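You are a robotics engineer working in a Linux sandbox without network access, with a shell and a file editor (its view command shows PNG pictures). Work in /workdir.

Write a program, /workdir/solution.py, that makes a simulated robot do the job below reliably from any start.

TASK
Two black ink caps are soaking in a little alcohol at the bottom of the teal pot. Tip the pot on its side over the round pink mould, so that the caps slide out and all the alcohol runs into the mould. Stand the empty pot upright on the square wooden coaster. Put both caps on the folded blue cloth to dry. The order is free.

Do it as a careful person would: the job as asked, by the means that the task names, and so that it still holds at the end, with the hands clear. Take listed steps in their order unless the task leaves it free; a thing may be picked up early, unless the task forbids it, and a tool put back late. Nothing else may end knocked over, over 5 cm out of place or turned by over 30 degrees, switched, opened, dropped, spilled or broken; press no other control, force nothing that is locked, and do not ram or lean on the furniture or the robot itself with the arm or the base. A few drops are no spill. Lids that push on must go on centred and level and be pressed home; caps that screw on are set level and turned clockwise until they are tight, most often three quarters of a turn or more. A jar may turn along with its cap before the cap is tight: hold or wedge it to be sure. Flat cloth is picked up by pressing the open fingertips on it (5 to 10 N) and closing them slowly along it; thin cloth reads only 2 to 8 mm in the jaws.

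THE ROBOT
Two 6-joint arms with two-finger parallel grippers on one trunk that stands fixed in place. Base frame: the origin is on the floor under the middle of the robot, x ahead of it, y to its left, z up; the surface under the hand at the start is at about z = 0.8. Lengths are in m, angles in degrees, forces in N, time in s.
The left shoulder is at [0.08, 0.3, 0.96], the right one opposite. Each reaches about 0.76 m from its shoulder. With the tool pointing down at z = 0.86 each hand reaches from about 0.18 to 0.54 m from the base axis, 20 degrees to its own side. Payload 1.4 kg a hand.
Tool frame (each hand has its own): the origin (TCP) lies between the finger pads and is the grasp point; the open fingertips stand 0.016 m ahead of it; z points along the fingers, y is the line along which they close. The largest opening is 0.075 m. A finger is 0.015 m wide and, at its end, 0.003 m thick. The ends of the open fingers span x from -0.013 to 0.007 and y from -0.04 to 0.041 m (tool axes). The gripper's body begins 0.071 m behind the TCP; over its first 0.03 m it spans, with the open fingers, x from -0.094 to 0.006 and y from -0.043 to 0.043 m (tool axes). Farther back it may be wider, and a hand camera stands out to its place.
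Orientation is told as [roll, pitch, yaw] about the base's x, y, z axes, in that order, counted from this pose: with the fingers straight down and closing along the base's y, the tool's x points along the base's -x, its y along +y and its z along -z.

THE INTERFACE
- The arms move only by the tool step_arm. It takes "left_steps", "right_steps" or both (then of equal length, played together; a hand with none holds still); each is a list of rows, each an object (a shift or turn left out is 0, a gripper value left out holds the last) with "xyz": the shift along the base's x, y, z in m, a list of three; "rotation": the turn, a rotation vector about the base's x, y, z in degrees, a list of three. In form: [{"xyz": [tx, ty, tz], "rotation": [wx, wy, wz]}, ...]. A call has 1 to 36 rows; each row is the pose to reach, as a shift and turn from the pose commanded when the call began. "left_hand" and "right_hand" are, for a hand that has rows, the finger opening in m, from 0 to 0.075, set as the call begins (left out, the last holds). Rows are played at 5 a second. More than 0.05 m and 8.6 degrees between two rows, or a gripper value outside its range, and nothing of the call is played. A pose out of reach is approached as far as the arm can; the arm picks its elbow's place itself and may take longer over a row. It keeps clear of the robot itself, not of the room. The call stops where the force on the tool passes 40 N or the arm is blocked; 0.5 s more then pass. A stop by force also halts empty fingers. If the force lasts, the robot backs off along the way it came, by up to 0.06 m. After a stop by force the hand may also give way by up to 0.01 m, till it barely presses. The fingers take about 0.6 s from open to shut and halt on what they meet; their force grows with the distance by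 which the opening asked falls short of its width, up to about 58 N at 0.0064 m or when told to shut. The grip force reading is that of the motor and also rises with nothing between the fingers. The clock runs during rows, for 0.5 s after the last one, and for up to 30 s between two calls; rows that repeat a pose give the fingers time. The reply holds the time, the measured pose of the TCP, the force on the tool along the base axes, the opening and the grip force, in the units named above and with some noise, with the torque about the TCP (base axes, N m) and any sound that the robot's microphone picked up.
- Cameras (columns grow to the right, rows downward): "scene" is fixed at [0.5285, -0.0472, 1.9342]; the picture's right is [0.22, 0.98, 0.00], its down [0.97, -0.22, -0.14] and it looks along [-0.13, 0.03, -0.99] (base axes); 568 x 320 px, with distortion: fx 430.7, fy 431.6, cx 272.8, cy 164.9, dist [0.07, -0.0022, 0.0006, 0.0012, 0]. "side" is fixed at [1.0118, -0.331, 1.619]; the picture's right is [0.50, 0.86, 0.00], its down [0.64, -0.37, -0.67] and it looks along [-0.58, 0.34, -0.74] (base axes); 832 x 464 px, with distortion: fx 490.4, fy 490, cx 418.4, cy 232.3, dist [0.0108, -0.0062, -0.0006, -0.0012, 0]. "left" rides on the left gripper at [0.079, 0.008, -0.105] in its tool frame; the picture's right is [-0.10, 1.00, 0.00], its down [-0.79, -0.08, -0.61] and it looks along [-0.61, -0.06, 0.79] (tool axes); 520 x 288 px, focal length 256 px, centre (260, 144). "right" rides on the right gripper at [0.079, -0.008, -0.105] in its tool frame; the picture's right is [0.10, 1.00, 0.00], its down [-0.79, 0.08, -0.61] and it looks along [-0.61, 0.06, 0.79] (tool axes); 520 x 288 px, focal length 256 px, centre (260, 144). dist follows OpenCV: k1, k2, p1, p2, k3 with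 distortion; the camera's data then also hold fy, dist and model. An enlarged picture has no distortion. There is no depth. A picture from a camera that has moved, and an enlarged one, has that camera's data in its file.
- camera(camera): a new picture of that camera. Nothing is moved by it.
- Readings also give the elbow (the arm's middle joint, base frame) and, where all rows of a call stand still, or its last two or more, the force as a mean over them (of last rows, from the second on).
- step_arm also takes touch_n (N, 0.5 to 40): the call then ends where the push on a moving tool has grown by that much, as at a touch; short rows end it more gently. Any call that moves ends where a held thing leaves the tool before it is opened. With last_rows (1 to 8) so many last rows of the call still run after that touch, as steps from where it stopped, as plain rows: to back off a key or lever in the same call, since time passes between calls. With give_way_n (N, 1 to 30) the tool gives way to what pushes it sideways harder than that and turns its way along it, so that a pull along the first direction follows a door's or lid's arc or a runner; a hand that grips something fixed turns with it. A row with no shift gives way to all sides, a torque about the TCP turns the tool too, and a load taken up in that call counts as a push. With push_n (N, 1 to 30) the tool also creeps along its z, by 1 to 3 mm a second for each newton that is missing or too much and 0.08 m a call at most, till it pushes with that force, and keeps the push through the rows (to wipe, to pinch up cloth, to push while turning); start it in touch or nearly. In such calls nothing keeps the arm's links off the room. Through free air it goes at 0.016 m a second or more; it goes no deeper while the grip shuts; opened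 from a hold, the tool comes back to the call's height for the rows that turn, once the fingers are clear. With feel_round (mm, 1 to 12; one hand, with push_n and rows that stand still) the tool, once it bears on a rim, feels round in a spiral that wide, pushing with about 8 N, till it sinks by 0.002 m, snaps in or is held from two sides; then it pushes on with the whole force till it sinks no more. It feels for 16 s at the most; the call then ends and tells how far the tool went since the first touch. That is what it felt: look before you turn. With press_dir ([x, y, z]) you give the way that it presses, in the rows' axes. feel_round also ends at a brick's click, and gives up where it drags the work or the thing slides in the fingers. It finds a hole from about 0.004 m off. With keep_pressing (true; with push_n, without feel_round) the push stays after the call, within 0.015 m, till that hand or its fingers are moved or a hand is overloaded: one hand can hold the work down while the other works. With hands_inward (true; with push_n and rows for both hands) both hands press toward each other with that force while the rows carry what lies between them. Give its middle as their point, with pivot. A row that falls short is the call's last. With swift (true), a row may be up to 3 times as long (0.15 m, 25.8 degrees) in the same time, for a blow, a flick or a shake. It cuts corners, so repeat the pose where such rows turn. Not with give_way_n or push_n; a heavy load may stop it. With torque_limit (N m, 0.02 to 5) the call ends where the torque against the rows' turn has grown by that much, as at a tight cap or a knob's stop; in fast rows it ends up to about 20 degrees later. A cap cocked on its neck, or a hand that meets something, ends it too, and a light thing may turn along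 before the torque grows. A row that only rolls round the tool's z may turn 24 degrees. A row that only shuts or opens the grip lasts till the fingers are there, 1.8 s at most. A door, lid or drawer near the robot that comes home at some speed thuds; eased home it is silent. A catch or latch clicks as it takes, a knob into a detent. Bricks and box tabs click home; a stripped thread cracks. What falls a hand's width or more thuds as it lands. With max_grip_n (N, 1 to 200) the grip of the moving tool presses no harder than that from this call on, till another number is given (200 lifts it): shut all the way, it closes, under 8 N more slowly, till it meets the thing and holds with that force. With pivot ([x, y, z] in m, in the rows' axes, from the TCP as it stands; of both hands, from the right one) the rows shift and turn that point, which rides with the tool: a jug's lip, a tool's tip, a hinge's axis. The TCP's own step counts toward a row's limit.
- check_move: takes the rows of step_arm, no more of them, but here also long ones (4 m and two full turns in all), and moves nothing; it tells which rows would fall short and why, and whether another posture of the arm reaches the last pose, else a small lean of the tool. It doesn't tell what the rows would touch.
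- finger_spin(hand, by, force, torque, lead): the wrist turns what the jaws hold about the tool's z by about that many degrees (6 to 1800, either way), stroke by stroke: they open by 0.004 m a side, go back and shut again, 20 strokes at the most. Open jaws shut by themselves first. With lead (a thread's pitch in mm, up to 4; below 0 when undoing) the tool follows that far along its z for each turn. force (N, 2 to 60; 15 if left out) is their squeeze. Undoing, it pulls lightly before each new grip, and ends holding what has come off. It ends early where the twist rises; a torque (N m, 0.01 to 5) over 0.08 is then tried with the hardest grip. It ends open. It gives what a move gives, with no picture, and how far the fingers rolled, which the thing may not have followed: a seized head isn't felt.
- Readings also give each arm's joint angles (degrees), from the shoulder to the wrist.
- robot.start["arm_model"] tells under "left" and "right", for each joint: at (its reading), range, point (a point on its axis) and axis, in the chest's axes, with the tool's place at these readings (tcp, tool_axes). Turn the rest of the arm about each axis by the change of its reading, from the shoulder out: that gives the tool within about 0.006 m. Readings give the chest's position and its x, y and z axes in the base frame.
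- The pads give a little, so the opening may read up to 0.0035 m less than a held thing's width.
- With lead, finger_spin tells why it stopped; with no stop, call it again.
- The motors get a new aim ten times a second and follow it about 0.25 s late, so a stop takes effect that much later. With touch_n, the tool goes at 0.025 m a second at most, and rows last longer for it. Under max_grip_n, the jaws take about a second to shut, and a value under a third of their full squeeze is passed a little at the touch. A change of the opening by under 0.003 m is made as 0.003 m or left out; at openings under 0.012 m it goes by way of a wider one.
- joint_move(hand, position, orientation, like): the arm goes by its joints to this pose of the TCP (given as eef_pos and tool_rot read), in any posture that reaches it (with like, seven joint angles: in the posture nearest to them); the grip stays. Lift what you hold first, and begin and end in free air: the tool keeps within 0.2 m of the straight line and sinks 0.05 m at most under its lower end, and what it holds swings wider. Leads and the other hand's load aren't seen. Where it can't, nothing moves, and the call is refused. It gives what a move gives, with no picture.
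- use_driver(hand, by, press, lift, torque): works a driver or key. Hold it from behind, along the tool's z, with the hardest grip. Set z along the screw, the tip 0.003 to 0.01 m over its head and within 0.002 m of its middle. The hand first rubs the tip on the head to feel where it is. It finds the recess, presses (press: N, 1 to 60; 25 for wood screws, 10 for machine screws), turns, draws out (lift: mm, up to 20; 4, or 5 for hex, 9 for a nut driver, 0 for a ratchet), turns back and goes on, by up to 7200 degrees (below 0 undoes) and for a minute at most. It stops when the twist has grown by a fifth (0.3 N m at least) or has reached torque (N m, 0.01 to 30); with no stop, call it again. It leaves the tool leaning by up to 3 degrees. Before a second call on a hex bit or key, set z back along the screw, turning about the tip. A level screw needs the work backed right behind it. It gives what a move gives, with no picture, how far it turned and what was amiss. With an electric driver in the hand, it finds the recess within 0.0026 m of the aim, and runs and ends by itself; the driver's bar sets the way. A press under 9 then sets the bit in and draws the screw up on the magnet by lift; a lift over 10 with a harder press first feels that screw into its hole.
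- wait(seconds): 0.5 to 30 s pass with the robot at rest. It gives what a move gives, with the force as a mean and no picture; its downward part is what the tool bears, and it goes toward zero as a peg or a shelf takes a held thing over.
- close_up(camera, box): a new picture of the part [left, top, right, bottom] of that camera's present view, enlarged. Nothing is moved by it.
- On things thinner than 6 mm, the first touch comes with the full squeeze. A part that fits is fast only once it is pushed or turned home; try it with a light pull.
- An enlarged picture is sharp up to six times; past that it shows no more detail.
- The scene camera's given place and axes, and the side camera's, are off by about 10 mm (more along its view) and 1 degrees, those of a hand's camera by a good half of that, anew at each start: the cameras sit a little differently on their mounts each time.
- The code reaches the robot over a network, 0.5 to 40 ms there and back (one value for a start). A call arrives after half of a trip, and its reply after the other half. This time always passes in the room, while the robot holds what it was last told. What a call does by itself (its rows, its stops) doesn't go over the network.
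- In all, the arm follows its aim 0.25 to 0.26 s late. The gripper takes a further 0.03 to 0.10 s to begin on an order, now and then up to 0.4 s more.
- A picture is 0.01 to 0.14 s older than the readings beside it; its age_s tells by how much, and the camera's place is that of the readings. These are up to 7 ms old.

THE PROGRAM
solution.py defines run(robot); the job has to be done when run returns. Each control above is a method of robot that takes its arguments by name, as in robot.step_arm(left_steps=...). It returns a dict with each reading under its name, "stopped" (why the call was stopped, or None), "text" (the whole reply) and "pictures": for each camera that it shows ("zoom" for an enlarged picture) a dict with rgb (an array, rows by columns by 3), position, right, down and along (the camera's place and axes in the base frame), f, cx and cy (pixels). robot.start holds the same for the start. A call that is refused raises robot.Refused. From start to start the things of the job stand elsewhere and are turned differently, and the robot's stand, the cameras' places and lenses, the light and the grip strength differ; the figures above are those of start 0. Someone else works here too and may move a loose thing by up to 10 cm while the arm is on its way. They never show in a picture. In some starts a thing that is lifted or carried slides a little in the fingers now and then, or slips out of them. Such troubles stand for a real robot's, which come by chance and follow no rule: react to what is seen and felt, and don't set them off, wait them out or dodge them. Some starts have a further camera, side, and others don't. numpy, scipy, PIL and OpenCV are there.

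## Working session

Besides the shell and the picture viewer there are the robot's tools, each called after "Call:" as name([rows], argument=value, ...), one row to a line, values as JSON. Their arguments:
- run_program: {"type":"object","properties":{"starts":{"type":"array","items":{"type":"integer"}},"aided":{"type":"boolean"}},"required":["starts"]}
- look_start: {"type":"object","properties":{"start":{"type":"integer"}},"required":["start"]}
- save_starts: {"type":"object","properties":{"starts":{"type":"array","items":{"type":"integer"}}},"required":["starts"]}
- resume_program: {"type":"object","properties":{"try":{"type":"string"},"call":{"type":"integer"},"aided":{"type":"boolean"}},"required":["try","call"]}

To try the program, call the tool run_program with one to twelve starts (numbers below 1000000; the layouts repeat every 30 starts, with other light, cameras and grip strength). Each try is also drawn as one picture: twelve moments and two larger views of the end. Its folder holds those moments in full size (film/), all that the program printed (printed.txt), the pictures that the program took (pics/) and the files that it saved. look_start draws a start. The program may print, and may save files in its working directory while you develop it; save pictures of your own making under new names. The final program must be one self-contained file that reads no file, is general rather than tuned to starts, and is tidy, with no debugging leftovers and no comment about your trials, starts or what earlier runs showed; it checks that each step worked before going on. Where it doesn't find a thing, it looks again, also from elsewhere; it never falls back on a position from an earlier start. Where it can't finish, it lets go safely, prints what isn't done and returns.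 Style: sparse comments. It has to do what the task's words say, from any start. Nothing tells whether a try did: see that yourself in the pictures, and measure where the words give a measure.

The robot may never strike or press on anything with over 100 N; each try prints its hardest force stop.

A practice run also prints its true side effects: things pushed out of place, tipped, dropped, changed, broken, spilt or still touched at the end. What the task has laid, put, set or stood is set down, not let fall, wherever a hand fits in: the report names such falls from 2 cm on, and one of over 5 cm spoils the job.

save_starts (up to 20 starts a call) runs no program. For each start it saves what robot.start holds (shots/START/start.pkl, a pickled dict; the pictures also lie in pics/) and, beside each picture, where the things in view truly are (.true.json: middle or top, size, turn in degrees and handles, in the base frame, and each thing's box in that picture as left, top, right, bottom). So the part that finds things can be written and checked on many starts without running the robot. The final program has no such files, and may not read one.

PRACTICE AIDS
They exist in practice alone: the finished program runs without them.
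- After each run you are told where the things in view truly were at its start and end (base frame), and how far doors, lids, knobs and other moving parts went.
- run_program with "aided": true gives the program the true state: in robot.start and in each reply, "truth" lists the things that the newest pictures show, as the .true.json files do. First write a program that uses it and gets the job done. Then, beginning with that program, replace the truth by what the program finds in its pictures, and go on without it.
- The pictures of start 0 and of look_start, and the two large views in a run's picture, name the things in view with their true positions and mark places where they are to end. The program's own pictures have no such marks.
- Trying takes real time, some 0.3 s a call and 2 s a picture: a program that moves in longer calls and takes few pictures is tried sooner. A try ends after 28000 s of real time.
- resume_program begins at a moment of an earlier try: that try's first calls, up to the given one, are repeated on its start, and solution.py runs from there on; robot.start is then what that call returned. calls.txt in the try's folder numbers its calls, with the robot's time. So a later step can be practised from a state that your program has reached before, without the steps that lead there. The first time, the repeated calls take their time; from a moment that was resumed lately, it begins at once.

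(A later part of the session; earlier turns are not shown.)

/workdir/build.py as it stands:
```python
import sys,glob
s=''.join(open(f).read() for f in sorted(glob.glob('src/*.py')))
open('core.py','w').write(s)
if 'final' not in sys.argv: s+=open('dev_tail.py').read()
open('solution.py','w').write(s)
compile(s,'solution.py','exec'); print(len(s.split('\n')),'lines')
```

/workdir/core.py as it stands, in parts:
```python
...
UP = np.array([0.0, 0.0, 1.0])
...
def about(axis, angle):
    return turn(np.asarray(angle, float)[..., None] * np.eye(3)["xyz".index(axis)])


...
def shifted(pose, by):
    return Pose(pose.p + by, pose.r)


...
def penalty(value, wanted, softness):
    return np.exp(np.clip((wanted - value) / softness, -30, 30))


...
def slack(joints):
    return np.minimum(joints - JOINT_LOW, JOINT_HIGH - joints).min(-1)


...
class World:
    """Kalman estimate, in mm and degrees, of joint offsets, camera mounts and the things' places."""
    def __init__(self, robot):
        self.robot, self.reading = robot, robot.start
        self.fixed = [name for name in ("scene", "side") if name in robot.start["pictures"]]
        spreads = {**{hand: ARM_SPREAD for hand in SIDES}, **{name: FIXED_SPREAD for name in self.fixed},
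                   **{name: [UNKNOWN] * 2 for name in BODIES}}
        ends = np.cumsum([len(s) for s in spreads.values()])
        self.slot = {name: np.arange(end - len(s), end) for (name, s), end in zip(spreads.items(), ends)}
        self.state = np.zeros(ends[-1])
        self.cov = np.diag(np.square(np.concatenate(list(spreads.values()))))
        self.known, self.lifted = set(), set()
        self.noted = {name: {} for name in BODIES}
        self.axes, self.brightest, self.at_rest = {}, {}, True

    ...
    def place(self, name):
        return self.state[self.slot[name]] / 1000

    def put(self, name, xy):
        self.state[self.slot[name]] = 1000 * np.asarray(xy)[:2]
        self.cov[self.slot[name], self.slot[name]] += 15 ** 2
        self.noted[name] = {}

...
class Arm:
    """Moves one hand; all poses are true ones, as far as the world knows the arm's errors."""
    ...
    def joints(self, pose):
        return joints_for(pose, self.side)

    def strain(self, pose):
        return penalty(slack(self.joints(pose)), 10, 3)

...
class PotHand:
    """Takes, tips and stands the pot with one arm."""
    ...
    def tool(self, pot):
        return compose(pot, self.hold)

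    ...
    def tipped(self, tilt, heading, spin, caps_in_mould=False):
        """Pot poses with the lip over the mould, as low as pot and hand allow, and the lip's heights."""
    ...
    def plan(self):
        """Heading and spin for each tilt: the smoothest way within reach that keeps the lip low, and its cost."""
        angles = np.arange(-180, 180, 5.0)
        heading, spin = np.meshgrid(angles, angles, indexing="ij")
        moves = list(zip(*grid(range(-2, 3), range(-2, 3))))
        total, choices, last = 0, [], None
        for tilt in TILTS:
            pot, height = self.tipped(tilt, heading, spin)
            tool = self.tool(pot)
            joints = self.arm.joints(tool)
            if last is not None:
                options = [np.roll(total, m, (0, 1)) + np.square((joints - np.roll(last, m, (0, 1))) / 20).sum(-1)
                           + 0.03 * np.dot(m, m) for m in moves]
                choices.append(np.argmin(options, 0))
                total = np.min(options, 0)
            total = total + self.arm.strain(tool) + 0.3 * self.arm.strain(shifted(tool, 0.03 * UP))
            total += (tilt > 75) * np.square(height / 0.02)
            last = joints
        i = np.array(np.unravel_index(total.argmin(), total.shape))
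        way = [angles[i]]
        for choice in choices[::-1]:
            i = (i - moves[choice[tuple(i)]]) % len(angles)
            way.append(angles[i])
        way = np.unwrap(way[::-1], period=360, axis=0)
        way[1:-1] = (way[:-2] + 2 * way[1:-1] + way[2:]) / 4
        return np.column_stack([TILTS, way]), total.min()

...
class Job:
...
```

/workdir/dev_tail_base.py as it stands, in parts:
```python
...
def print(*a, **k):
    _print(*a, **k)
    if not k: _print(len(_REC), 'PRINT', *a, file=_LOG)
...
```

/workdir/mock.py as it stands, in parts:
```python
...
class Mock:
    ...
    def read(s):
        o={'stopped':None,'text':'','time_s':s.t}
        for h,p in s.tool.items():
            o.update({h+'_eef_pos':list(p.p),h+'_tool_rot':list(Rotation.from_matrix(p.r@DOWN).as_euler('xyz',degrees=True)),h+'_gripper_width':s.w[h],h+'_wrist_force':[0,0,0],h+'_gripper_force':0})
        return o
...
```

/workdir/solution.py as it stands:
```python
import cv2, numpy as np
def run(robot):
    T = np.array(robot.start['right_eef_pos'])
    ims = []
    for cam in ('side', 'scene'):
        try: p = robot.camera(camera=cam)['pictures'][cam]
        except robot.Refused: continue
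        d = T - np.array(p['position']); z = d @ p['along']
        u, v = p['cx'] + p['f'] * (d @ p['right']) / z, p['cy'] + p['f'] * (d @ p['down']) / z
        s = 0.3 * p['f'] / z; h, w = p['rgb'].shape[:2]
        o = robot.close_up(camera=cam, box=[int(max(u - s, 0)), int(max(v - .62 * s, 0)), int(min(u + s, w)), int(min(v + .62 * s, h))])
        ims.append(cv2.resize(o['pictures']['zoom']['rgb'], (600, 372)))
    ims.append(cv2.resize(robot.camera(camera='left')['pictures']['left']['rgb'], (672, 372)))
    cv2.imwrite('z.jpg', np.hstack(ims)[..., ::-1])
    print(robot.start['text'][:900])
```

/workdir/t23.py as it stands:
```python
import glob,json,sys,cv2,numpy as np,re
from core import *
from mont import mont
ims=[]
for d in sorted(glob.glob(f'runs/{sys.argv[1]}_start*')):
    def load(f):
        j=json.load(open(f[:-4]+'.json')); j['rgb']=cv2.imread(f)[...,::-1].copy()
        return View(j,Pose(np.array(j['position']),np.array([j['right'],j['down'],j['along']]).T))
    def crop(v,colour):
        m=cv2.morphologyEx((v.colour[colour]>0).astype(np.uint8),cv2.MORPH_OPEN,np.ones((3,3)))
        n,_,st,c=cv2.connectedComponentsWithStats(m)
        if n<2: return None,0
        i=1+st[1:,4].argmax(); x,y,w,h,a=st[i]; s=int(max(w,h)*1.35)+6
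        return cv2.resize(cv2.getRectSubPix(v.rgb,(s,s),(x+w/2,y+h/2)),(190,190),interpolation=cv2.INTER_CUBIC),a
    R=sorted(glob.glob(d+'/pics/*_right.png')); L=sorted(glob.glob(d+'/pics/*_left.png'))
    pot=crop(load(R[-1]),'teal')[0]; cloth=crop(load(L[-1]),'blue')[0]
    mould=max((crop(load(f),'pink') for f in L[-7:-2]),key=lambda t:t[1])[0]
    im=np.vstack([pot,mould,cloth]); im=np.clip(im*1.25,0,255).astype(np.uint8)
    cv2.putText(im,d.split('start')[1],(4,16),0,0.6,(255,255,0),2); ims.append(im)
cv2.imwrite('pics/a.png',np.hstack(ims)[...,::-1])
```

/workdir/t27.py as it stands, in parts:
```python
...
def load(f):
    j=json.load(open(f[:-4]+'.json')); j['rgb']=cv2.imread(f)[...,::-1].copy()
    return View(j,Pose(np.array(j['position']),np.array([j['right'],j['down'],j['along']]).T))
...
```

Call:
resume_program(try="040_start158", call=126)

```text
start 158: the program ran to its end; ended at 170 s after 5 calls; force stops 1, the hardest at 40 N; side effects: tool pot tipped; tool pot is still touched; picture: runs/042_start158/film.png
truly, at the start (base frame, m): tool pot middle [0.53, -0.05, 0.837], turned -90.0 degrees; coaster mould middle [0.439, 0.124, 0.807], turned 11.0 degrees; wooden coaster middle [0.515, -0.288, 0.806], turned 54.0 degrees; ink bottle cap middle [0.53, -0.063, 0.821], turned -90.0 degrees; folded cleaning cloth middle [0.48, 0.376, 0.81], turned 113.0 degrees; ink bottle cap middle [0.53, -0.037, 0.821], turned -90.0 degrees; ink bottle cap middle [0.665, -0.346, 0.873], turned -86.0 degrees; white ink bottle middle [0.665, -0.346, 0.843], turned -86.0 degrees; ink bottle cap middle [0.661, -0.401, 0.873], turned -71.0 degrees; mixing cup middle [0.665, 0.37, 0.833], turned -94.0 degrees; teal ink bottle middle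 [0.661, -0.401, 0.843], turned -71.0 degrees; ink bottle cap middle [0.661, -0.458, 0.873], turned -70.0 degrees; blue ink bottle middle [0.661, -0.458, 0.843], turned -70.0 degrees; mixing cup middle [0.675, 0.455, 0.833], turned -108.0 degrees; ink bottle cap middle [0.663, -0.519, 0.873], turned -89.0 degrees; purple ink bottle middle [0.663, -0.519, 0.843], turned -89.0 degrees
truly, at the end (base frame, m): tool pot middle [0.391, 0.144, 0.861], turned -134.0 degrees; coaster mould middle [0.439, 0.124, 0.807], turned 11.0 degrees; wooden coaster middle [0.515, -0.288, 0.806], turned 54.0 degrees; ink bottle cap middle [0.465, 0.112, 0.816], turned 7.0 degrees; folded cleaning cloth middle [0.48, 0.376, 0.81], turned 113.0 degrees; ink bottle cap middle [0.438, 0.096, 0.813], turned -93.0 degrees; mixing cup middle [0.665, 0.37, 0.833], turned -94.0 degrees; cup turner middle [0.799, 0.133, 0.869], turned -90.0 degrees; drive socket middle [0.8, 0.203, 0.896], turned to 0.0 degrees (shut 0.0, open 360.0); mixing cup middle [0.675, 0.455, 0.833], turned -108.0 degrees; turner switch middle [0.8, 0.254, 0.941], turned to -12.0 degrees (shut -12.0, open 12.0); turner arm middle [0.8, 0.045, 0.896], turned 90.0 degrees
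truly, parts that move: drive socket turns from 0 (shut) to 360 (open) degrees: 0 at the start, 0 to 0 on the way, 0 at the end; turner switch turns from -12 (shut) to 12 (open) degrees: -12 at the start, -12 to -12 on the way, -12 at the end
time_s: 169.7
left_eef_pos: [0.2747, 0.4407, 1.0225]
left_tool_rot: [10.8, -37.3, -51.9]
left_wrist_force: [0.2, -1.2, 0.7]
left_moment: [-0.01, -0.07, 0.0]
left_gripper_width: 0.075
left_gripper_force: 0.1
left_joint angles: [-48.7, -10.6, 0.0, 106.8, 78.3, 51.7, -95.1]
left_elbow: [0.0409, 0.2781, 1.2189]
right_eef_pos: [0.4106, 0.1456, 0.8688]
right_tool_rot: [17.6, 45.1, -36.9]
right_wrist_force: [11.4, 7.2, -4.1]
right_moment: [-0.06, 0.0, 0.03]
right_gripper_width: 0.0659
right_gripper_force: 32.6
right_joint angles: [36.3, 76.7, 0.0, 26.7, 68.6, 42.8, 84.1]
right_elbow: [0.2829, -0.136, 1.0212]
right joints allow a turn about the tool's z of: [30.0, 0.0]
chest position: [0.0002, 0.0001, 0.9601]
chest axes: [[1.0, 0.0, 0.0], [0.0, 1.0, 0.0], [0.0, 0.0, 1.0]]
stops so far: 1, the hardest at 40 N
stopped in row 2 (right hand): the force on the tool passed its limit at 40 N (the readi
```

```bash
cd /workdir; cp final_v21.py solution.py; python3 -c "
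import cv2,numpy as np
cv2.imwrite('pics/a.png',np.vstack([cv2.imread(f'runs/{r}_start158/z.jpg') for r in ('041','042')]))"
```

```text
(no output)
```

View /workdir/pics/a.png

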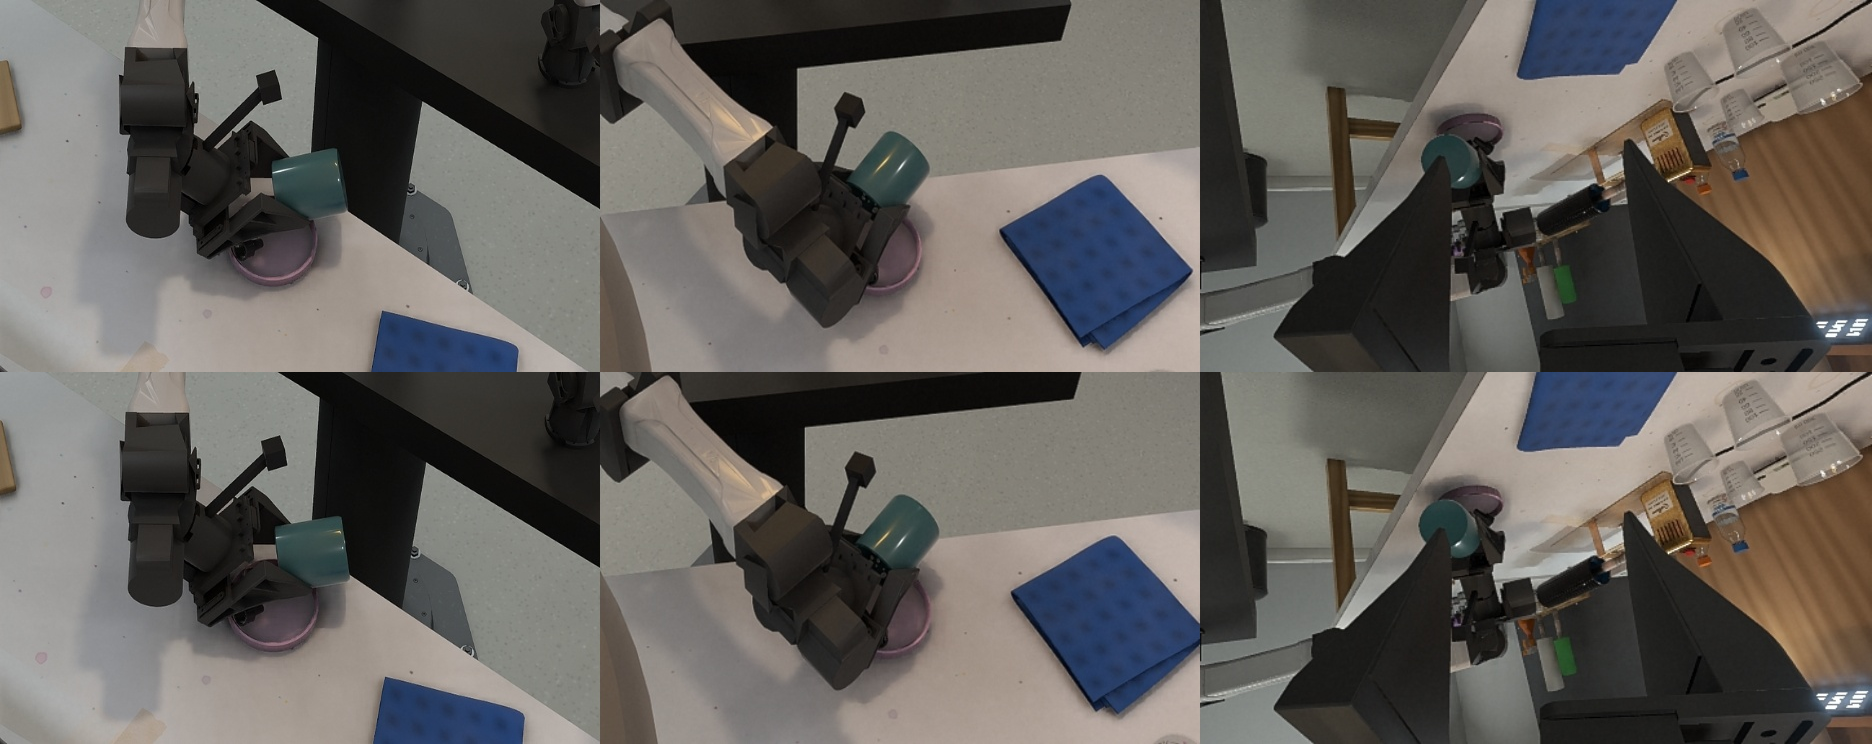

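```bash
cd /workdir; python3 -c "
import pickle
s=pickle.load(open('shots/0/start.pkl','rb')); m=s['arm_model']['right']
print([(j['at'],j['range']) for j in m['joints']] if 'joints' in m else m)" | cut -c1-400
cat > t30.py <<'E'
import numpy as np,json,glob,sys
from core import *
class R: start={'pictures':{'scene':0}}
N={'mould':'coaster mould','pot':'tool pot','coaster':'wooden coaster','cloth':'folded cleaning cloth'}
for k in range(30):
    T={}
    for f in glob.glob(f'shots/{k}/pics/*.true.json'):
        for t in json.load(open(f))['things']: T[t['name']]=t
    w=World(R)
    for n,m in N.items():
        w.put(n,T[m]['centre']); w.known.add(n); w.axes[n]=about('z',T[m]['yaw'])[:2,:2]
    w.lifted={'pot'}; s=f"{k} {w.place('mould')} "
    for hand in ('right','left'):
        h=PotHand(w,Arm(w,hand),None); steps,c=h.plan()
        q=np.array([h.arm.joints(h.tool(h.tipped(*st)[0])) for st in steps])
        q2=np.array([h.arm.joints(h.tool(shifted(h.tipped(*st,True)[0],.008*UP))) for st in steps])
        s+=f"| {hand[0]} cost {c:5.0f} elbow {q[:,2].min():3.0f}@{steps[q[:,2].argmin(),0]:3.0f} back {q2[:,2].min():3.0f} slack {slack(q).min():3.0f} "
    print(s)
E
python3 t30.py; for f in runs/01[2-9]*/log.txt runs/039*/log.txt; do python3 - $f <<'E'
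import sys,re,numpy as np
r=[(int(m[1].split()[2]),np.linalg.norm(eval(m[2]))) for m in (re.search(r'mv . .* q \[(.*?)\] w .* F (\[.*\])',l) for l in open(sys.argv[1])) if m]
for e,F in r: print(e,F)
E
done | python3 -c "
import sys,numpy as np
a=np.loadtxt(sys.stdin)
for lo in range(16,50,4):
    b=a[(a[:,0]>=lo)&(a[:,0]<lo+4)]
    if len(b): print(lo,len(b),np.percentile(b[:,1],[50,90,100]).round())"
```

```text
{'at': [0.31, 26.81, 0.0, 93.29, 59.92, 90.45, -0.2], 'range': [[-148.0, 173.0], [-88.0, 118.0], [0.0, 0.0], [2.0, 175.0], [-88.0, 88.0], [2.0, 178.0], [-118.0, 118.0]], 'point': [[0.06, -0.3, -0.0409], [0.08, -0.2999, 0.0], [0.08, -0.2999, 0.0], [0.1991, -0.2992, 0.2356], [0.4411, -0.2979, 0.1647], [0.4806, -0.2977, 0.0907], [0.4411, -0.2982, 0.0554]], 'axis': [[0.0, 0.0, 1.0], [-0.0054, 1.0, 0.0
0 [0.466 0.088] | r cost    24 elbow  44@110 back  40 slack  17 | l cost    22 elbow  72@127 back  69 slack  22 
1 [0.411 0.06 ] | r cost    22 elbow  59@ 15 back  53 slack  21 | l cost    22 elbow  87@127 back  85 slack  21 
2 [0.403 0.089] | r cost    23 elbow  56@127 back  52 slack  24 | l cost    22 elbow  89@127 back  86 slack  22 
3 [0.46  0.006] | r cost    22 elbow  63@ 79 back  58 slack  23 | l cost    22 elbow  61@ 15 back  55 slack  20 
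4 [0.385 0.065] | r cost    22 elbow  61@127 back  57 slack  21 | l cost    22 elbow  94@ 72 back  90 slack  24 
5 [0.48  0.012] | r cost    23 elbow  54@ 93 back  49 slack  24 | l cost    22 elbow  56@ 79 back  49 slack  21 
6 [0.463 0.071] | r cost    23 elbow  42@127 back  38 slack  20 | l cost    22 elbow  75@ 79 back  71 slack  20 
7 [0.517 0.076] | r cost    30 elbow  39@123 back  36 slack  13 | l cost    22 elbow  57@ 86 back  52 slack  20 
8 [0.439 0.124] | r cost    25 elbow  41@115 back  36 slack  15 | l cost    22 elbow  90@ 79 back  86 slack  23 
9 [0.453 0.027] | r cost    22 elbow  55@ 86 back  49 slack  21 | l cost    22 elbow  68@ 79 back  64 slack  20 
10 [0.414 0.043] | r cost    22 elbow  61@ 79 back  56 slack  20 | l cost    22 elbow  83@127 back  81 slack  21 
11 [0.41  0.111] | r cost    23 elbow  49@ 54 back  41 slack  20 | l cost    22 elbow  90@127 back  88 slack  22 
12 [0.556 0.093] | r cost    51 elbow  32@127 back  31 slack   8 | l cost    23 elbow  50@102 back  44 slack  24 
13 [0.526 0.003] | r cost    24 elbow  49@ 54 back  40 slack  15 | l cost    24 elbow  51@ 30 back  42 slack  15 
14 [0.46  0.089] | r cost    24 elbow  46@110 back  40 slack  18 | l cost    22 elbow  74@127 back  72 slack  22 
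15 [0.433 0.079] | r cost    23 elbow  55@ 54 back  47 slack  21 | l cost    22 elbow  85@127 back  82 slack  21 
16 [0.42  0.144] | r cost    26 elbow  38@123 back  36 slack  16 | l cost    22 elbow  95@ 93 back  91 slack  24 
17 [0.465 0.012] | r cost    22 elbow  59@ 79 back  54 slack  23 | l cost    22 elbow  60@ 79 back  54 slack  19 
18 [0.498 0.069] | r cost    27 elbow  45@  0 back  37 slack  12 | l cost    22 elbow  60@ 15 back  53 slack  19 
19 [0.489 0.12 ] | r cost    34 elbow  40@110 back  36 slack  10 | l cost    22 elbow  69@127 back  66 slack  22 
20 [0.513 0.081] | r cost    31 elbow  37@123 back  35 slack  11 | l cost    22 elbow  59@ 15 back  52 slack  21 
21 [0.397 0.059] | r cost    22 elbow  62@ 15 back  56 slack  20 | l cost    22 elbow  91@ 79 back  86 slack  23 
22 [0.411 0.068] | r cost    22 elbow  58@ 86 back  52 slack  20 | l cost    22 elbow  87@127 back  86 slack  22 
23 [0.425 0.021] | r cost    22 elbow  64@127 back  59 slack  21 | l cost    22 elbow  72@127 back  68 slack  22 
24 [0.481 0.014] | r cost    23 elbow  53@ 93 back  48 slack  23 | l cost    22 elbow  57@ 86 back  51 slack  21 
25 [0.372 0.083] | r cost    22 elbow  61@ 79 back  56 slack  19 | l cost    22 elbow  97@ 72 back  94 slack  23 
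26 [0.395 0.104] | r cost    23 elbow  49@127 back  46 slack  23 | l cost    22 elbow  95@ 64 back  92 slack  23 
27 [0.479 0.091] | r cost    25 elbow  37@115 back  32 slack  14 | l cost    22 elbow  69@ 15 back  63 slack  21 
28 [0.522 0.025] | r cost    25 elbow  37@115 back  33 slack  15 | l cost    23 elbow  51@ 54 back  43 slack  21 
29 [0.367 0.068] | r cost    22 elbow  68@ 79 back  63 slack  20 | l cost    22 elbow  96@127 back  93 slack  25 
16 1 [3. 3. 3.]
20 1 [3. 3. 3.]
24 1 [5. 5. 5.]
28 10 [ 7. 15. 16.]
32 20 [ 6. 14. 15.]
36 91 [ 5.  9. 15.]
40 108 [ 5.  9. 13.]
44 178 [ 5.  9. 16.]
48 287 [ 5.  8. 13.]
```

```bash
cd /workdir; python3 build.py; sed -i 's/^def run(robot):\n    t0/XX/' solution.py; cat >> solution.py <<'E'
def _stop(*a, **k): raise KeyError('end of experiment')
Job.stand_pot = _stop
E
```

```text
1511 lines
```

Call:
run_program(starts=[158], aided=true)

```text
start 158: the program ran to its end; ended at 175 s after 123 calls; force stops 0; side effects: tool pot is still touched; picture: runs/043_start158/film.png
truly, at the start (base frame, m): tool pot middle [0.53, -0.05, 0.837], turned -90.0 degrees; coaster mould middle [0.439, 0.124, 0.807], turned 11.0 degrees; wooden coaster middle [0.515, -0.288, 0.806], turned 54.0 degrees; ink bottle cap middle [0.53, -0.063, 0.821], turned -90.0 degrees; folded cleaning cloth middle [0.48, 0.376, 0.81], turned 113.0 degrees; ink bottle cap middle [0.53, -0.037, 0.821], turned -90.0 degrees; ink bottle cap middle [0.665, -0.346, 0.873], turned -86.0 degrees; white ink bottle middle [0.665, -0.346, 0.843], turned -86.0 degrees; ink bottle cap middle [0.661, -0.401, 0.873], turned -71.0 degrees; mixing cup middle [0.665, 0.37, 0.833], turned -94.0 degrees; teal ink bottle middle [0.661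, -0.401, 0.843], turned -71.0 degrees; ink bottle cap middle [0.661, -0.458, 0.873], turned -70.0 degrees; blue ink bottle middle [0.661, -0.458, 0.843], turned -70.0 degrees; mixing cup middle [0.675, 0.455, 0.833], turned -108.0 degrees; ink bottle cap middle [0.663, -0.519, 0.873], turned -89.0 degrees; purple ink bottle middle [0.663, -0.519, 0.843], turned -89.0 degrees
truly, at the end (base frame, m): tool pot middle [0.476, 0.089, 0.891], turned -12.0 degrees; coaster mould middle [0.439, 0.124, 0.807], turned 11.0 degrees; wooden coaster middle [0.515, -0.288, 0.806], turned 54.0 degrees; ink bottle cap middle [0.412, 0.13, 0.814], turned 79.0 degrees; folded cleaning cloth middle [0.48, 0.376, 0.81], turned 113.0 degrees; ink bottle cap middle [0.44, 0.134, 0.814], turned -83.0 degrees; drive socket middle [0.8, 0.203, 0.896], turned to 0.0 degrees (shut 0.0, open 360.0); cup turner middle [0.799, 0.133, 0.869], turned -90.0 degrees; mixing cup middle [0.665, 0.37, 0.833], turned -94.0 degrees; turner arm middle [0.8, 0.045, 0.896], turned 90.0 degrees; turner switch middle [0.8, 0.254, 0.941], turned to -12.0 degrees (shut -12.0, open 12.0); black tumbler middle [0.8, -0.065, 0.895], turned 90.0 degrees; parchment sheet middle [0.815, -0.111, 0.801], its own corners [[0.652, 0.072, 0.8], [0.674, -0.312, 0.805], [0.979, -0.294, 0.805], [0.956, 0.09, 0.8]], 100% lying open; mixing cup middle [0.675, 0.455, 0.833], turned -108.0 degrees
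truly, parts that move: drive socket turns from 0 (shut) to 360 (open) degrees: 0 at the start, 0 to 0 on the way, 0 at the end; turner switch turns from -12 (shut) to 12 (open) degrees: -12 at the start, -12 to -12 on the way, -12 at the end
n run
    _run(_R(robot))
    ~~~~^^^^^^^^^^^
  File "solution.py", line 1428, in run
    step()
    ~~~~^^
  File "solution.py", line 1511, in _stop
    def _stop(*a, **k): raise KeyError('end of experiment')
                        ^^^^^^^^^^^^^^^^^^^^^^^^^^^^^^^^^^^
KeyError: 'end of experiment'
```

```bash
cd /workdir; cp final_v21.py solution.py; grep -E "tips|plan|hold|mv r|==" runs/043_start158/log.txt | awk '$1>=57 || /tips right/' | cut -c1-175; python3 - <<'E'
import pickle,numpy as np
st,rec=pickle.load(open('runs/043_start158/rec.pkl','rb'))
print([(i+1,o['right_joint angles'][3]) for i,(n,k,o) in enumerate(rec) if n=='step_arm' and i>95])
print([l for n,k,o in rec for l in o['text'].split('\n') if 'reach' in l][:5])
E
```

```text
37 tips right [ -0.8   0.1   0.2   2.7  -1.    0.8   3.6  -0.1 -10.8   0.9  -0.5  -0.4] [0.4 0.3 0.5 0.7 0.6 1.  1.4 1.3 1.3 0.4 0.4 0.4]
57    mv r 1 [509.4 -65.5 858.3] err [-0.4 -0.7 -0.1] 0.2 q [ 27  28 124 -35   1   0] w 75.0 F [-3.8, -2.1, 0.2]
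58    mv r 1 [522.6 -58.3 858.9] err [1.  0.4 0.9] 0.3 q [ 27  30 120 -33   0   0] w 75.0 F [-2.3, -2.0, 0.3]
59    mv r 6 [522.2 -58.1 858. ] err [-0.5  0.3 -0.8] 0.5 q [ 27  30 120 -32   1   0] w 67.1 F [-3.6, -2.0, 1.1]
61 hold None p [ 1.6  0.4 56.7] r [-0.4  2.1 -0.2] tilt 2.0 (0, array([-9.6, -7.8,  0.8]), [0.8, 0.875])
61 == pour 100.0
61 plan [[0.0, 135.0, -25.0], [42.0, 135.0, -25.0], [72.0, 135.0, -25.0], [93.0, 140.0, -20.0], [115.0, 155.0, -5.0], [127.0, 160.0, 0.0]] 26.6
61 == carry 100.0
62    mv r 1 [516.6 -62.2 861.9] err [ -7.   -5.4 -24.8] 3.6 q [ 27  28 116 -22   0   0] w 67.1 F [-3.2, -2.1, -4.7]
63    mv r 1 [519.2 -59.  878.5] err [-4.4 -2.3 -8.1] 1.6 q [ 28  26 116 -22   0   0] w 67.1 F [-0.2, -1.2, -5.2]
64    mv r 1 [523.6 -56.6 885.4] err [-0.   0.1 -1.3] 0.3 q [ 28  26 115 -22   0  -1] w 67.1 F [3.0, 0.6, -5.4]
66 hold None p [ 2.1  0.5 56.8] r [-0.5  2.8 -0.3] tilt 0.4 (2, array([-7.9, -8. ,  3.1]), [0.824, 0.902])
67    mv r 1 [508.3  -1.9 904.1] err [ 4.   2.7 17.4] 2.9 q [ 27  29 107 -15  27 -14] w 67.1 F [-5.4, -2.2, -1.9]
69 hold None p [ 2.1  0.5 56.8] r [ 0.2  1.9 -0.2] tilt 1.8 (1, array([-7.1, -8.3,  1.8]), [0.844, 0.921])
70    mv r 1 [489.2  44.6 889.1] err [ 4.7 -2.3  2.4] 1.2 q [ 27  41  86   9  49 -38] w 67.1 F [-4.4, -2.4, -1.9]
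72 hold None p [ 2.1  0.2 57.1] r [-0.1  1.3 -0.2] tilt 0.3 (1, array([-8.7, -5.4,  1.5]), [0.83, 0.906])
73    mv r 1 [472.2  86.3 890.9] err [2.2 1.3 3.8] 0.9 q [ 31  63  41  58  60 -70] w 66.7 F [-15.0, -6.9, -3.3]
74    mv r 1 [470.2  85.8 875.7] err [  0.2   0.8 -11.4] 0.9 q [ 31  62  46  53  60 -68] w 66.7 F [9.8, 3.8, -1.3]
75    mv r 1 [470.1  84.9 884.3] err [ 0.1 -0.1 -2.8] 0.2 q [ 31  60  47  53  60 -68] w 66.7 F [8.3, 3.1, -2.9]
76    mv r 1 [469.   84.3 882.9] err [-1.  -0.8 -0.2] 0.4 q [ 31  60  48  53  60 -68] w 66.7 F [8.0, 3.3, -2.4]
78 hold None p [ 2.1  0.2 57.1] r [-0.1  1.3 -0.2] tilt 0.4 (1, array([-6.2, -4.2,  3.6]), [0.821, 0.896])
82    mv r 1 [470.1  83.4 890.4] err [-2.5  0.5  1.1] 1.6 q [ 34  58  45  58  46 -72] w 66.7 F [0.6, -0.7, -4.0]
83    mv r 1 [471.1  81.7 892.1] err [-2.3 -0.3  0.9] 1.1 q [ 38  54  48  57  30 -74] w 66.7 F [13.7, 9.0, -0.4]
85 hold None p [ 2.5  0.3 57.7] r [ 0.7  3.2 -0.2] tilt 28.6 (30, array([-8. , -3. ,  1.3]), [0.817, 0.93])
89    mv r 1 [471.8  83.4 884.5] err [-0.6  0.1  4.1] 1.2 q [ 42  54  49  56  16 -74] w 66.7 F [-5.2, -5.1, -3.0]
90    mv r 1 [472.4  83.4 877.9] err [-0.   0.2 -2.5] 0.2 q [ 43  54  51  54  15 -73] w 66.7 F [10.0, 7.5, -1.7]
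91    mv r 1 [468.9  85.6 870.2] err [-1.8  0.6 -0.8] 0.7 q [ 47  54  53  52   3 -74] w 66.7 F [3.8, 3.5, -2.3]
93 hold None p [ 5.1  0.1 56.3] r [-0.4  4.8 -1. ] tilt 51.7 (55, array([-8. , -5.2,  3.3]), [0.799, 0.92])
97    mv r 1 [469.4  89.5 867.8] err [-0.2  1.6  2.8] 1.0 q [ 51  54  56  48 -10 -75] w 66.7 F [3.7, 4.3, -1.6]
98    mv r 4 [465.6 101.3 863.8] err [3.1 2.5 7.5] 2.4 q [ 58  62  53  47 -36 -84] w 66.7 F [-1.2, -3.1, -1.1]
99    mv r 1 [462.3  99.2 855.9] err [-0.1  0.4 -0.4] 0.5 q [ 59  64  49  50 -37 -82] w 66.7 F [-1.1, -3.6, -0.9]
100    mv r 1 [461.5 103.2 858.4] err [ 1.5 -0.6  0. ] 0.6 q [ 60  66  49  49 -45 -88] w 66.7 F [0.4, 0.6, -1.2]
102 hold None p [ 3.3  0.5 57.3] r [ 0.   3.5 -0.8] tilt 103.2 (105, array([-7.6, -6.8,  1. ]), [0.809, 0.921])
103    mv r 1 [456.2 107.9 862. ] err [ 0.8 -0.2 -1.3] 0.4 q [ 62  68  47  51 -50 -94] w 66.7 F [-5.7, -13.4, -0.4]
104    mv r 1 [453.8 111.5 864.6] err [ 0.3  0.5 -2.5] 0.3 q [ 63  69  48  50 -55 -98] w 66.7 F [2.7, 3.2, -0.9]
106 hold None p [ 3.2  0.3 57.2] r [ 0.   3.5 -0.8] tilt 114.7 (117, array([-8.1, -7.5,  1.7]), [0.814, 0.933])
107    mv r 1 [451.9 111.  863. ] err [ 0.2 -2.2 -7.2] 0.7 q [  63   69   52   46  -59 -103] w 66.7 F [1.0, 1.2, -2.5]
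108    mv r 1 [450.7 112.2 865.8] err [-1.  -1.  -4.5] 0.9 q [  63   69   52   47  -59 -103] w 66.7 F [1.0, -0.4, -2.6]
109    mv r 1 [451.6 114.6 874.8] err [-0.2  1.4  4.6] 0.4 q [  63   68   50   49  -59 -102] w 66.7 F [0.6, -2.9, -2.3]
110    mv r 1 [451.3 115.  875.8] err [1.7 0.6 0.4] 0.4 q [  64   69   52   46  -63 -104] w 66.7 F [0.6, 1.5, -1.8]
112 hold None p [ 3.3  0.3 57.1] r [ 0.2  3.2 -0.8] tilt 123.2 (125, array([-8. , -8.7,  2.4]), [0.827, 0.947])
113    mv r 1 [447.8 115.2 879. ] err [ 0.5  0.1 -2. ] 0.6 q [  64   69   54   42  -67 -106] w 66.7 F [2.0, 6.5, -3.5]
115    mv r 1 [447.7 114.3 882.2] err [ 0.2 -0.9 -4.5] 0.5 q [  64   69   53   44  -67 -105] w 66.7 F [0.2, -0.9, -3.3]
116    mv r 1 [447.3 115.8 890.6] err [-0.1  0.7 -3.7] 0.5 q [  64   68   53   45  -67 -105] w 66.7 F [1.2, 0.0, -5.1]
117 == right 162.9
118    mv r 3 [448.9 116.3 907.7] err [-2.7  3.3 15. ] 1.6 q [  64   66   48   53  -59 -101] w 66.7 F [-0.9, 0.5, -2.4]
119    mv r 3 [458.  103.5 898.9] err [-0.3 -0.3  7.1] 1.3 q [ 60  67  38  63 -43 -85] w 66.7 F [-3.5, -7.7, -2.4]
120    mv r 3 [462.5  89.4 878.4] err [ -1.8  -2.1 -11.7] 2.3 q [ 55  59  48  55 -24 -74] w 66.7 F [5.3, 7.5, -1.7]
121    mv r 3 [471.1  83.8 906.4] err [ 0.3 -1.2  4.5] 1.6 q [ 47  53  46  58   1 -72] w 66.7 F [-4.2, -4.9, -4.9]
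122    mv r 3 [475.7  83.2 930.1] err [ 3.7 -0.5  9. ] 2.2 q [ 35  57  38  63  41 -68] w 66.7 F [-7.8, -4.6, -3.8]
123    mv r 1 [470.7  86.8 914. ] err [ 1.1  0.6 -1.1] 0.9 q [ 31  59  42  58  57 -66] w 66.7 F [7.9, 2.1, -0.4]
[(97, 55.6), (98, 52.4), (99, 48.9), (100, 48.7), (103, 47.3), (104, 48.1), (107, 51.8), (108, 51.4), (109, 49.7), (110, 51.6), (113, 53.5), (115, 52.8), (116, 52.6), (118, 47.2), (119, 37.3), (120, 47.4), (121, 45.9), (122, 37.2), (123, 42.0)]
[]
```

```bash
cd /workdir; cat > t31.py <<'E'
import numpy as np,json,glob,sys
src=open('core.py').read()
N={'mould':'coaster mould','pot':'tool pot','coaster':'wooden coaster','cloth':'folded cleaning cloth'}
class R: start={'pictures':{'scene':0}}
old="total = total + self.arm.strain(tool) + 0.3 * self.arm.strain(shifted(tool, 0.03 * UP))"
V={'now':old,
   'a':old+" + penalty(joints[...,2],45,5)",
   'b':"total = total + self.arm.strain(tool) + penalty(self.arm.joints(shifted(tool, 0.045 * UP))[...,2],36,4)+ 0.3 * self.arm.strain(shifted(tool, 0.03 * UP))"}
G={}
for v,line in V.items():
    G[v]={}; exec(src.replace(old,line),G[v])
for k in (0,6,7,8,12,13,14,16,18,19,20,27,28):
    T={}
    for f in glob.glob(f'shots/{k}/pics/*.true.json'):
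        for t in json.load(open(f))['things']: T[t['name']]=t
    s=f"{k:2d} "
    for v,g in G.items():
        w=g['World'](R)
        for n,m in N.items():
            w.put(n,T[m]['centre']); w.known.add(n); w.axes[n]=g['about']('z',T[m]['yaw'])[:2,:2]
        w.lifted={'pot'}
        h=g['PotHand'](w,g['Arm'](w,'right'),None); steps,c=h.plan()
        q=np.array([h.arm.joints(h.tool(h.tipped(*st)[0])) for st in steps]); H=[h.tipped(*st)[1]*1e3 for st in steps]
        q2=np.array([h.arm.joints(h.tool(g['shifted'](h.tipped(*st,True)[0],.018*g['UP']))) for st in steps])
        s+=f"| {v} c{c:4.0f} el {q[:,2].min():3.0f} back {q2[:,2].min():3.0f} sl {g['slack'](q).min():3.0f} hd {steps[8,1]:4.0f} lip {H[8]:3.0f} {H[-1]:3.0f} "
    print(s)
E
python3 t31.py
```

```text
 0 | now c  24 el  44 back  38 sl  17 hd  131 lip  28  38 | a c  27 el  47 back  45 sl  17 hd  131 lip  28  38 | b c  25 el  47 back  45 sl  17 hd  131 lip  28  38 
 6 | now c  23 el  42 back  36 sl  20 hd  -46 lip  28  38 | a c  25 el  56 back  52 sl  15 hd  131 lip  28  38 | b c  24 el  56 back  52 sl  15 hd  131 lip  28  38 
 7 | now c  30 el  39 back  32 sl  13 hd  130 lip  28  46 | a c  36 el  50 back  47 sl  10 hd  -61 lip  28  50 | b c  35 el  48 back  45 sl  10 hd  -55 lip  28  50 
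 8 | now c  25 el  41 back  34 sl  15 hd  135 lip  28  38 | a c  28 el  50 back  47 sl  12 hd  -41 lip  28  38 | b c  27 el  44 back  41 sl  15 hd  136 lip  28  38 
12 | now c  51 el  32 back  30 sl   8 hd  -69 lip  28  57 | a c  60 el  43 back  42 sl   7 hd  144 lip  31  64 | b c  56 el  42 back  40 sl   7 hd  145 lip  29  64 
13 | now c  24 el  49 back  36 sl  15 hd  125 lip  28  38 | a c  26 el  53 back  51 sl  15 hd  121 lip  28  38 | b c  25 el  50 back  45 sl  15 hd  121 lip  28  38 
14 | now c  24 el  46 back  36 sl  18 hd  135 lip  28  38 | a c  27 el  48 back  46 sl  18 hd  131 lip  28  38 | b c  25 el  48 back  46 sl  18 hd  131 lip  28  38 
16 | now c  26 el  38 back  34 sl  16 hd  -36 lip  28  38 | a c  29 el  49 back  47 sl  14 hd  141 lip  28  42 | b c  28 el  47 back  44 sl  14 hd  141 lip  28  42 
18 | now c  27 el  45 back  33 sl  12 hd  130 lip  28  42 | a c  29 el  49 back  46 sl  12 hd  131 lip  28  42 | b c  28 el  48 back  43 sl  12 hd  126 lip  28  42 
19 | now c  34 el  40 back  33 sl  10 hd  -45 lip  28  50 | a c  39 el  47 back  45 sl  11 hd  149 lip  28  53 | b c  37 el  47 back  45 sl  11 hd  141 lip  28  53 
20 | now c  31 el  37 back  34 sl  11 hd  -50 lip  28  42 | a c  36 el  51 back  49 sl  13 hd  136 lip  28  53 | b c  35 el  40 back  38 sl  11 hd  -56 lip  28  42 
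27 | now c  25 el  37 back  30 sl  14 hd  130 lip  28  38 | a c  30 el  48 back  46 sl  12 hd  -46 lip  28  38 | b c  27 el  46 back  43 sl  12 hd  -46 lip  28  38 
28 | now c  25 el  37 back  31 sl  15 hd  -50 lip  28  38 | a c  28 el  53 back  48 sl  13 hd  121 lip  28  42 | b c  27 el  53 back  48 sl  13 hd  121 lip  28  42 
```

```bash
cd /workdir; python3 - <<'E'
p='src/e_pot.py'; s=open(p).read()
a="""            total = total + self.arm.strain(tool) + 0.3 * self.arm.strain(shifted(tool, 0.03 * UP))
"""
b="""            # The way back runs higher, and the elbow has to stay bent on it too.
            back = self.arm.joints(shifted(tool, 0.035 * UP))
            total = total + self.arm.strain(tool) + 0.3 * penalty(slack(back), 10, 3) + penalty(back[..., 2], 39, 4)
"""
assert a in s; open(p,'w').write(s.replace(a,b))
E
python3 build.py final; cp solution.py final_v22.py; cp -r src src_v22; python3 t30.py | awk '{printf "%s:%s/%s/%s/%s  ", $1,$(NF-17),$(NF-14),$(NF-12),$(NF-10)}'; echo; python3 t30.py | sed -n '8,9p;13p;20,21p'; python3 t27.py 040; python3 t23.py 040; python3 -c "
import cv2,numpy as np
a=cv2.imread('pics/a.png'); b=cv2.imread('pics/b.png'); b=cv2.resize(b,(a.shape[1],b.shape[0]*a.shape[1]//b.shape[1])); cv2.imwrite('pics/a.png',np.vstack([a,b]))"
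```

```text
1439 lines
0:cost/47@123/46/17  1:22/86/55/21  2:23/86/54/21  3:elbow/back/slack/|  4:elbow/back/slack/|  5:cost/60@102/56/23  6:24/back/slack/|  7:cost/50@119/48/10  8:27/back/slack/|  9:elbow/back/slack/|  10:22/15/57/21  11:cost/56@115/53/20  12:57/back/slack/|  13:cost/51@115/48/15  14:cost/48@123/46/18  15:cost/61@115/58/20  16:28/back/slack/|  17:elbow/back/slack/|  18:28/back/slack/|  19:cost/47@119/46/11  20:35/back/slack/|  21:elbow/back/slack/|  22:cost/61@127/58/24  23:cost/64@127/59/21  24:cost/58@102/55/23  25:elbow/back/slack/|  26:elbow/back/slack/|  27:cost/46@123/44/12  28:cost/53@110/50/13  29:22/79/63/20  
7 [0.517 0.076] | r cost    35 elbow  50@119 back  48 slack  10 | l cost    23 elbow  60@127 back  57 slack  24 
8 [0.439 0.124] | r cost    27 elbow  50@123 back  48 slack  12 | l cost    22 elbow  90@ 79 back  86 slack  23 
12 [0.556 0.093] | r cost    57 elbow  42@123 back  41 slack   7 | l cost    24 elbow  60@ 30 back  53 slack  16 
19 [0.489 0.12 ] | r cost    38 elbow  47@119 back  46 slack  11 | l cost    22 elbow  69@127 back  66 slack  22 
20 [0.513 0.081] | r cost    35 elbow  49@115 back  47 slack  13 | l cost    22 elbow  60@ 86 back  55 slack  21 
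```

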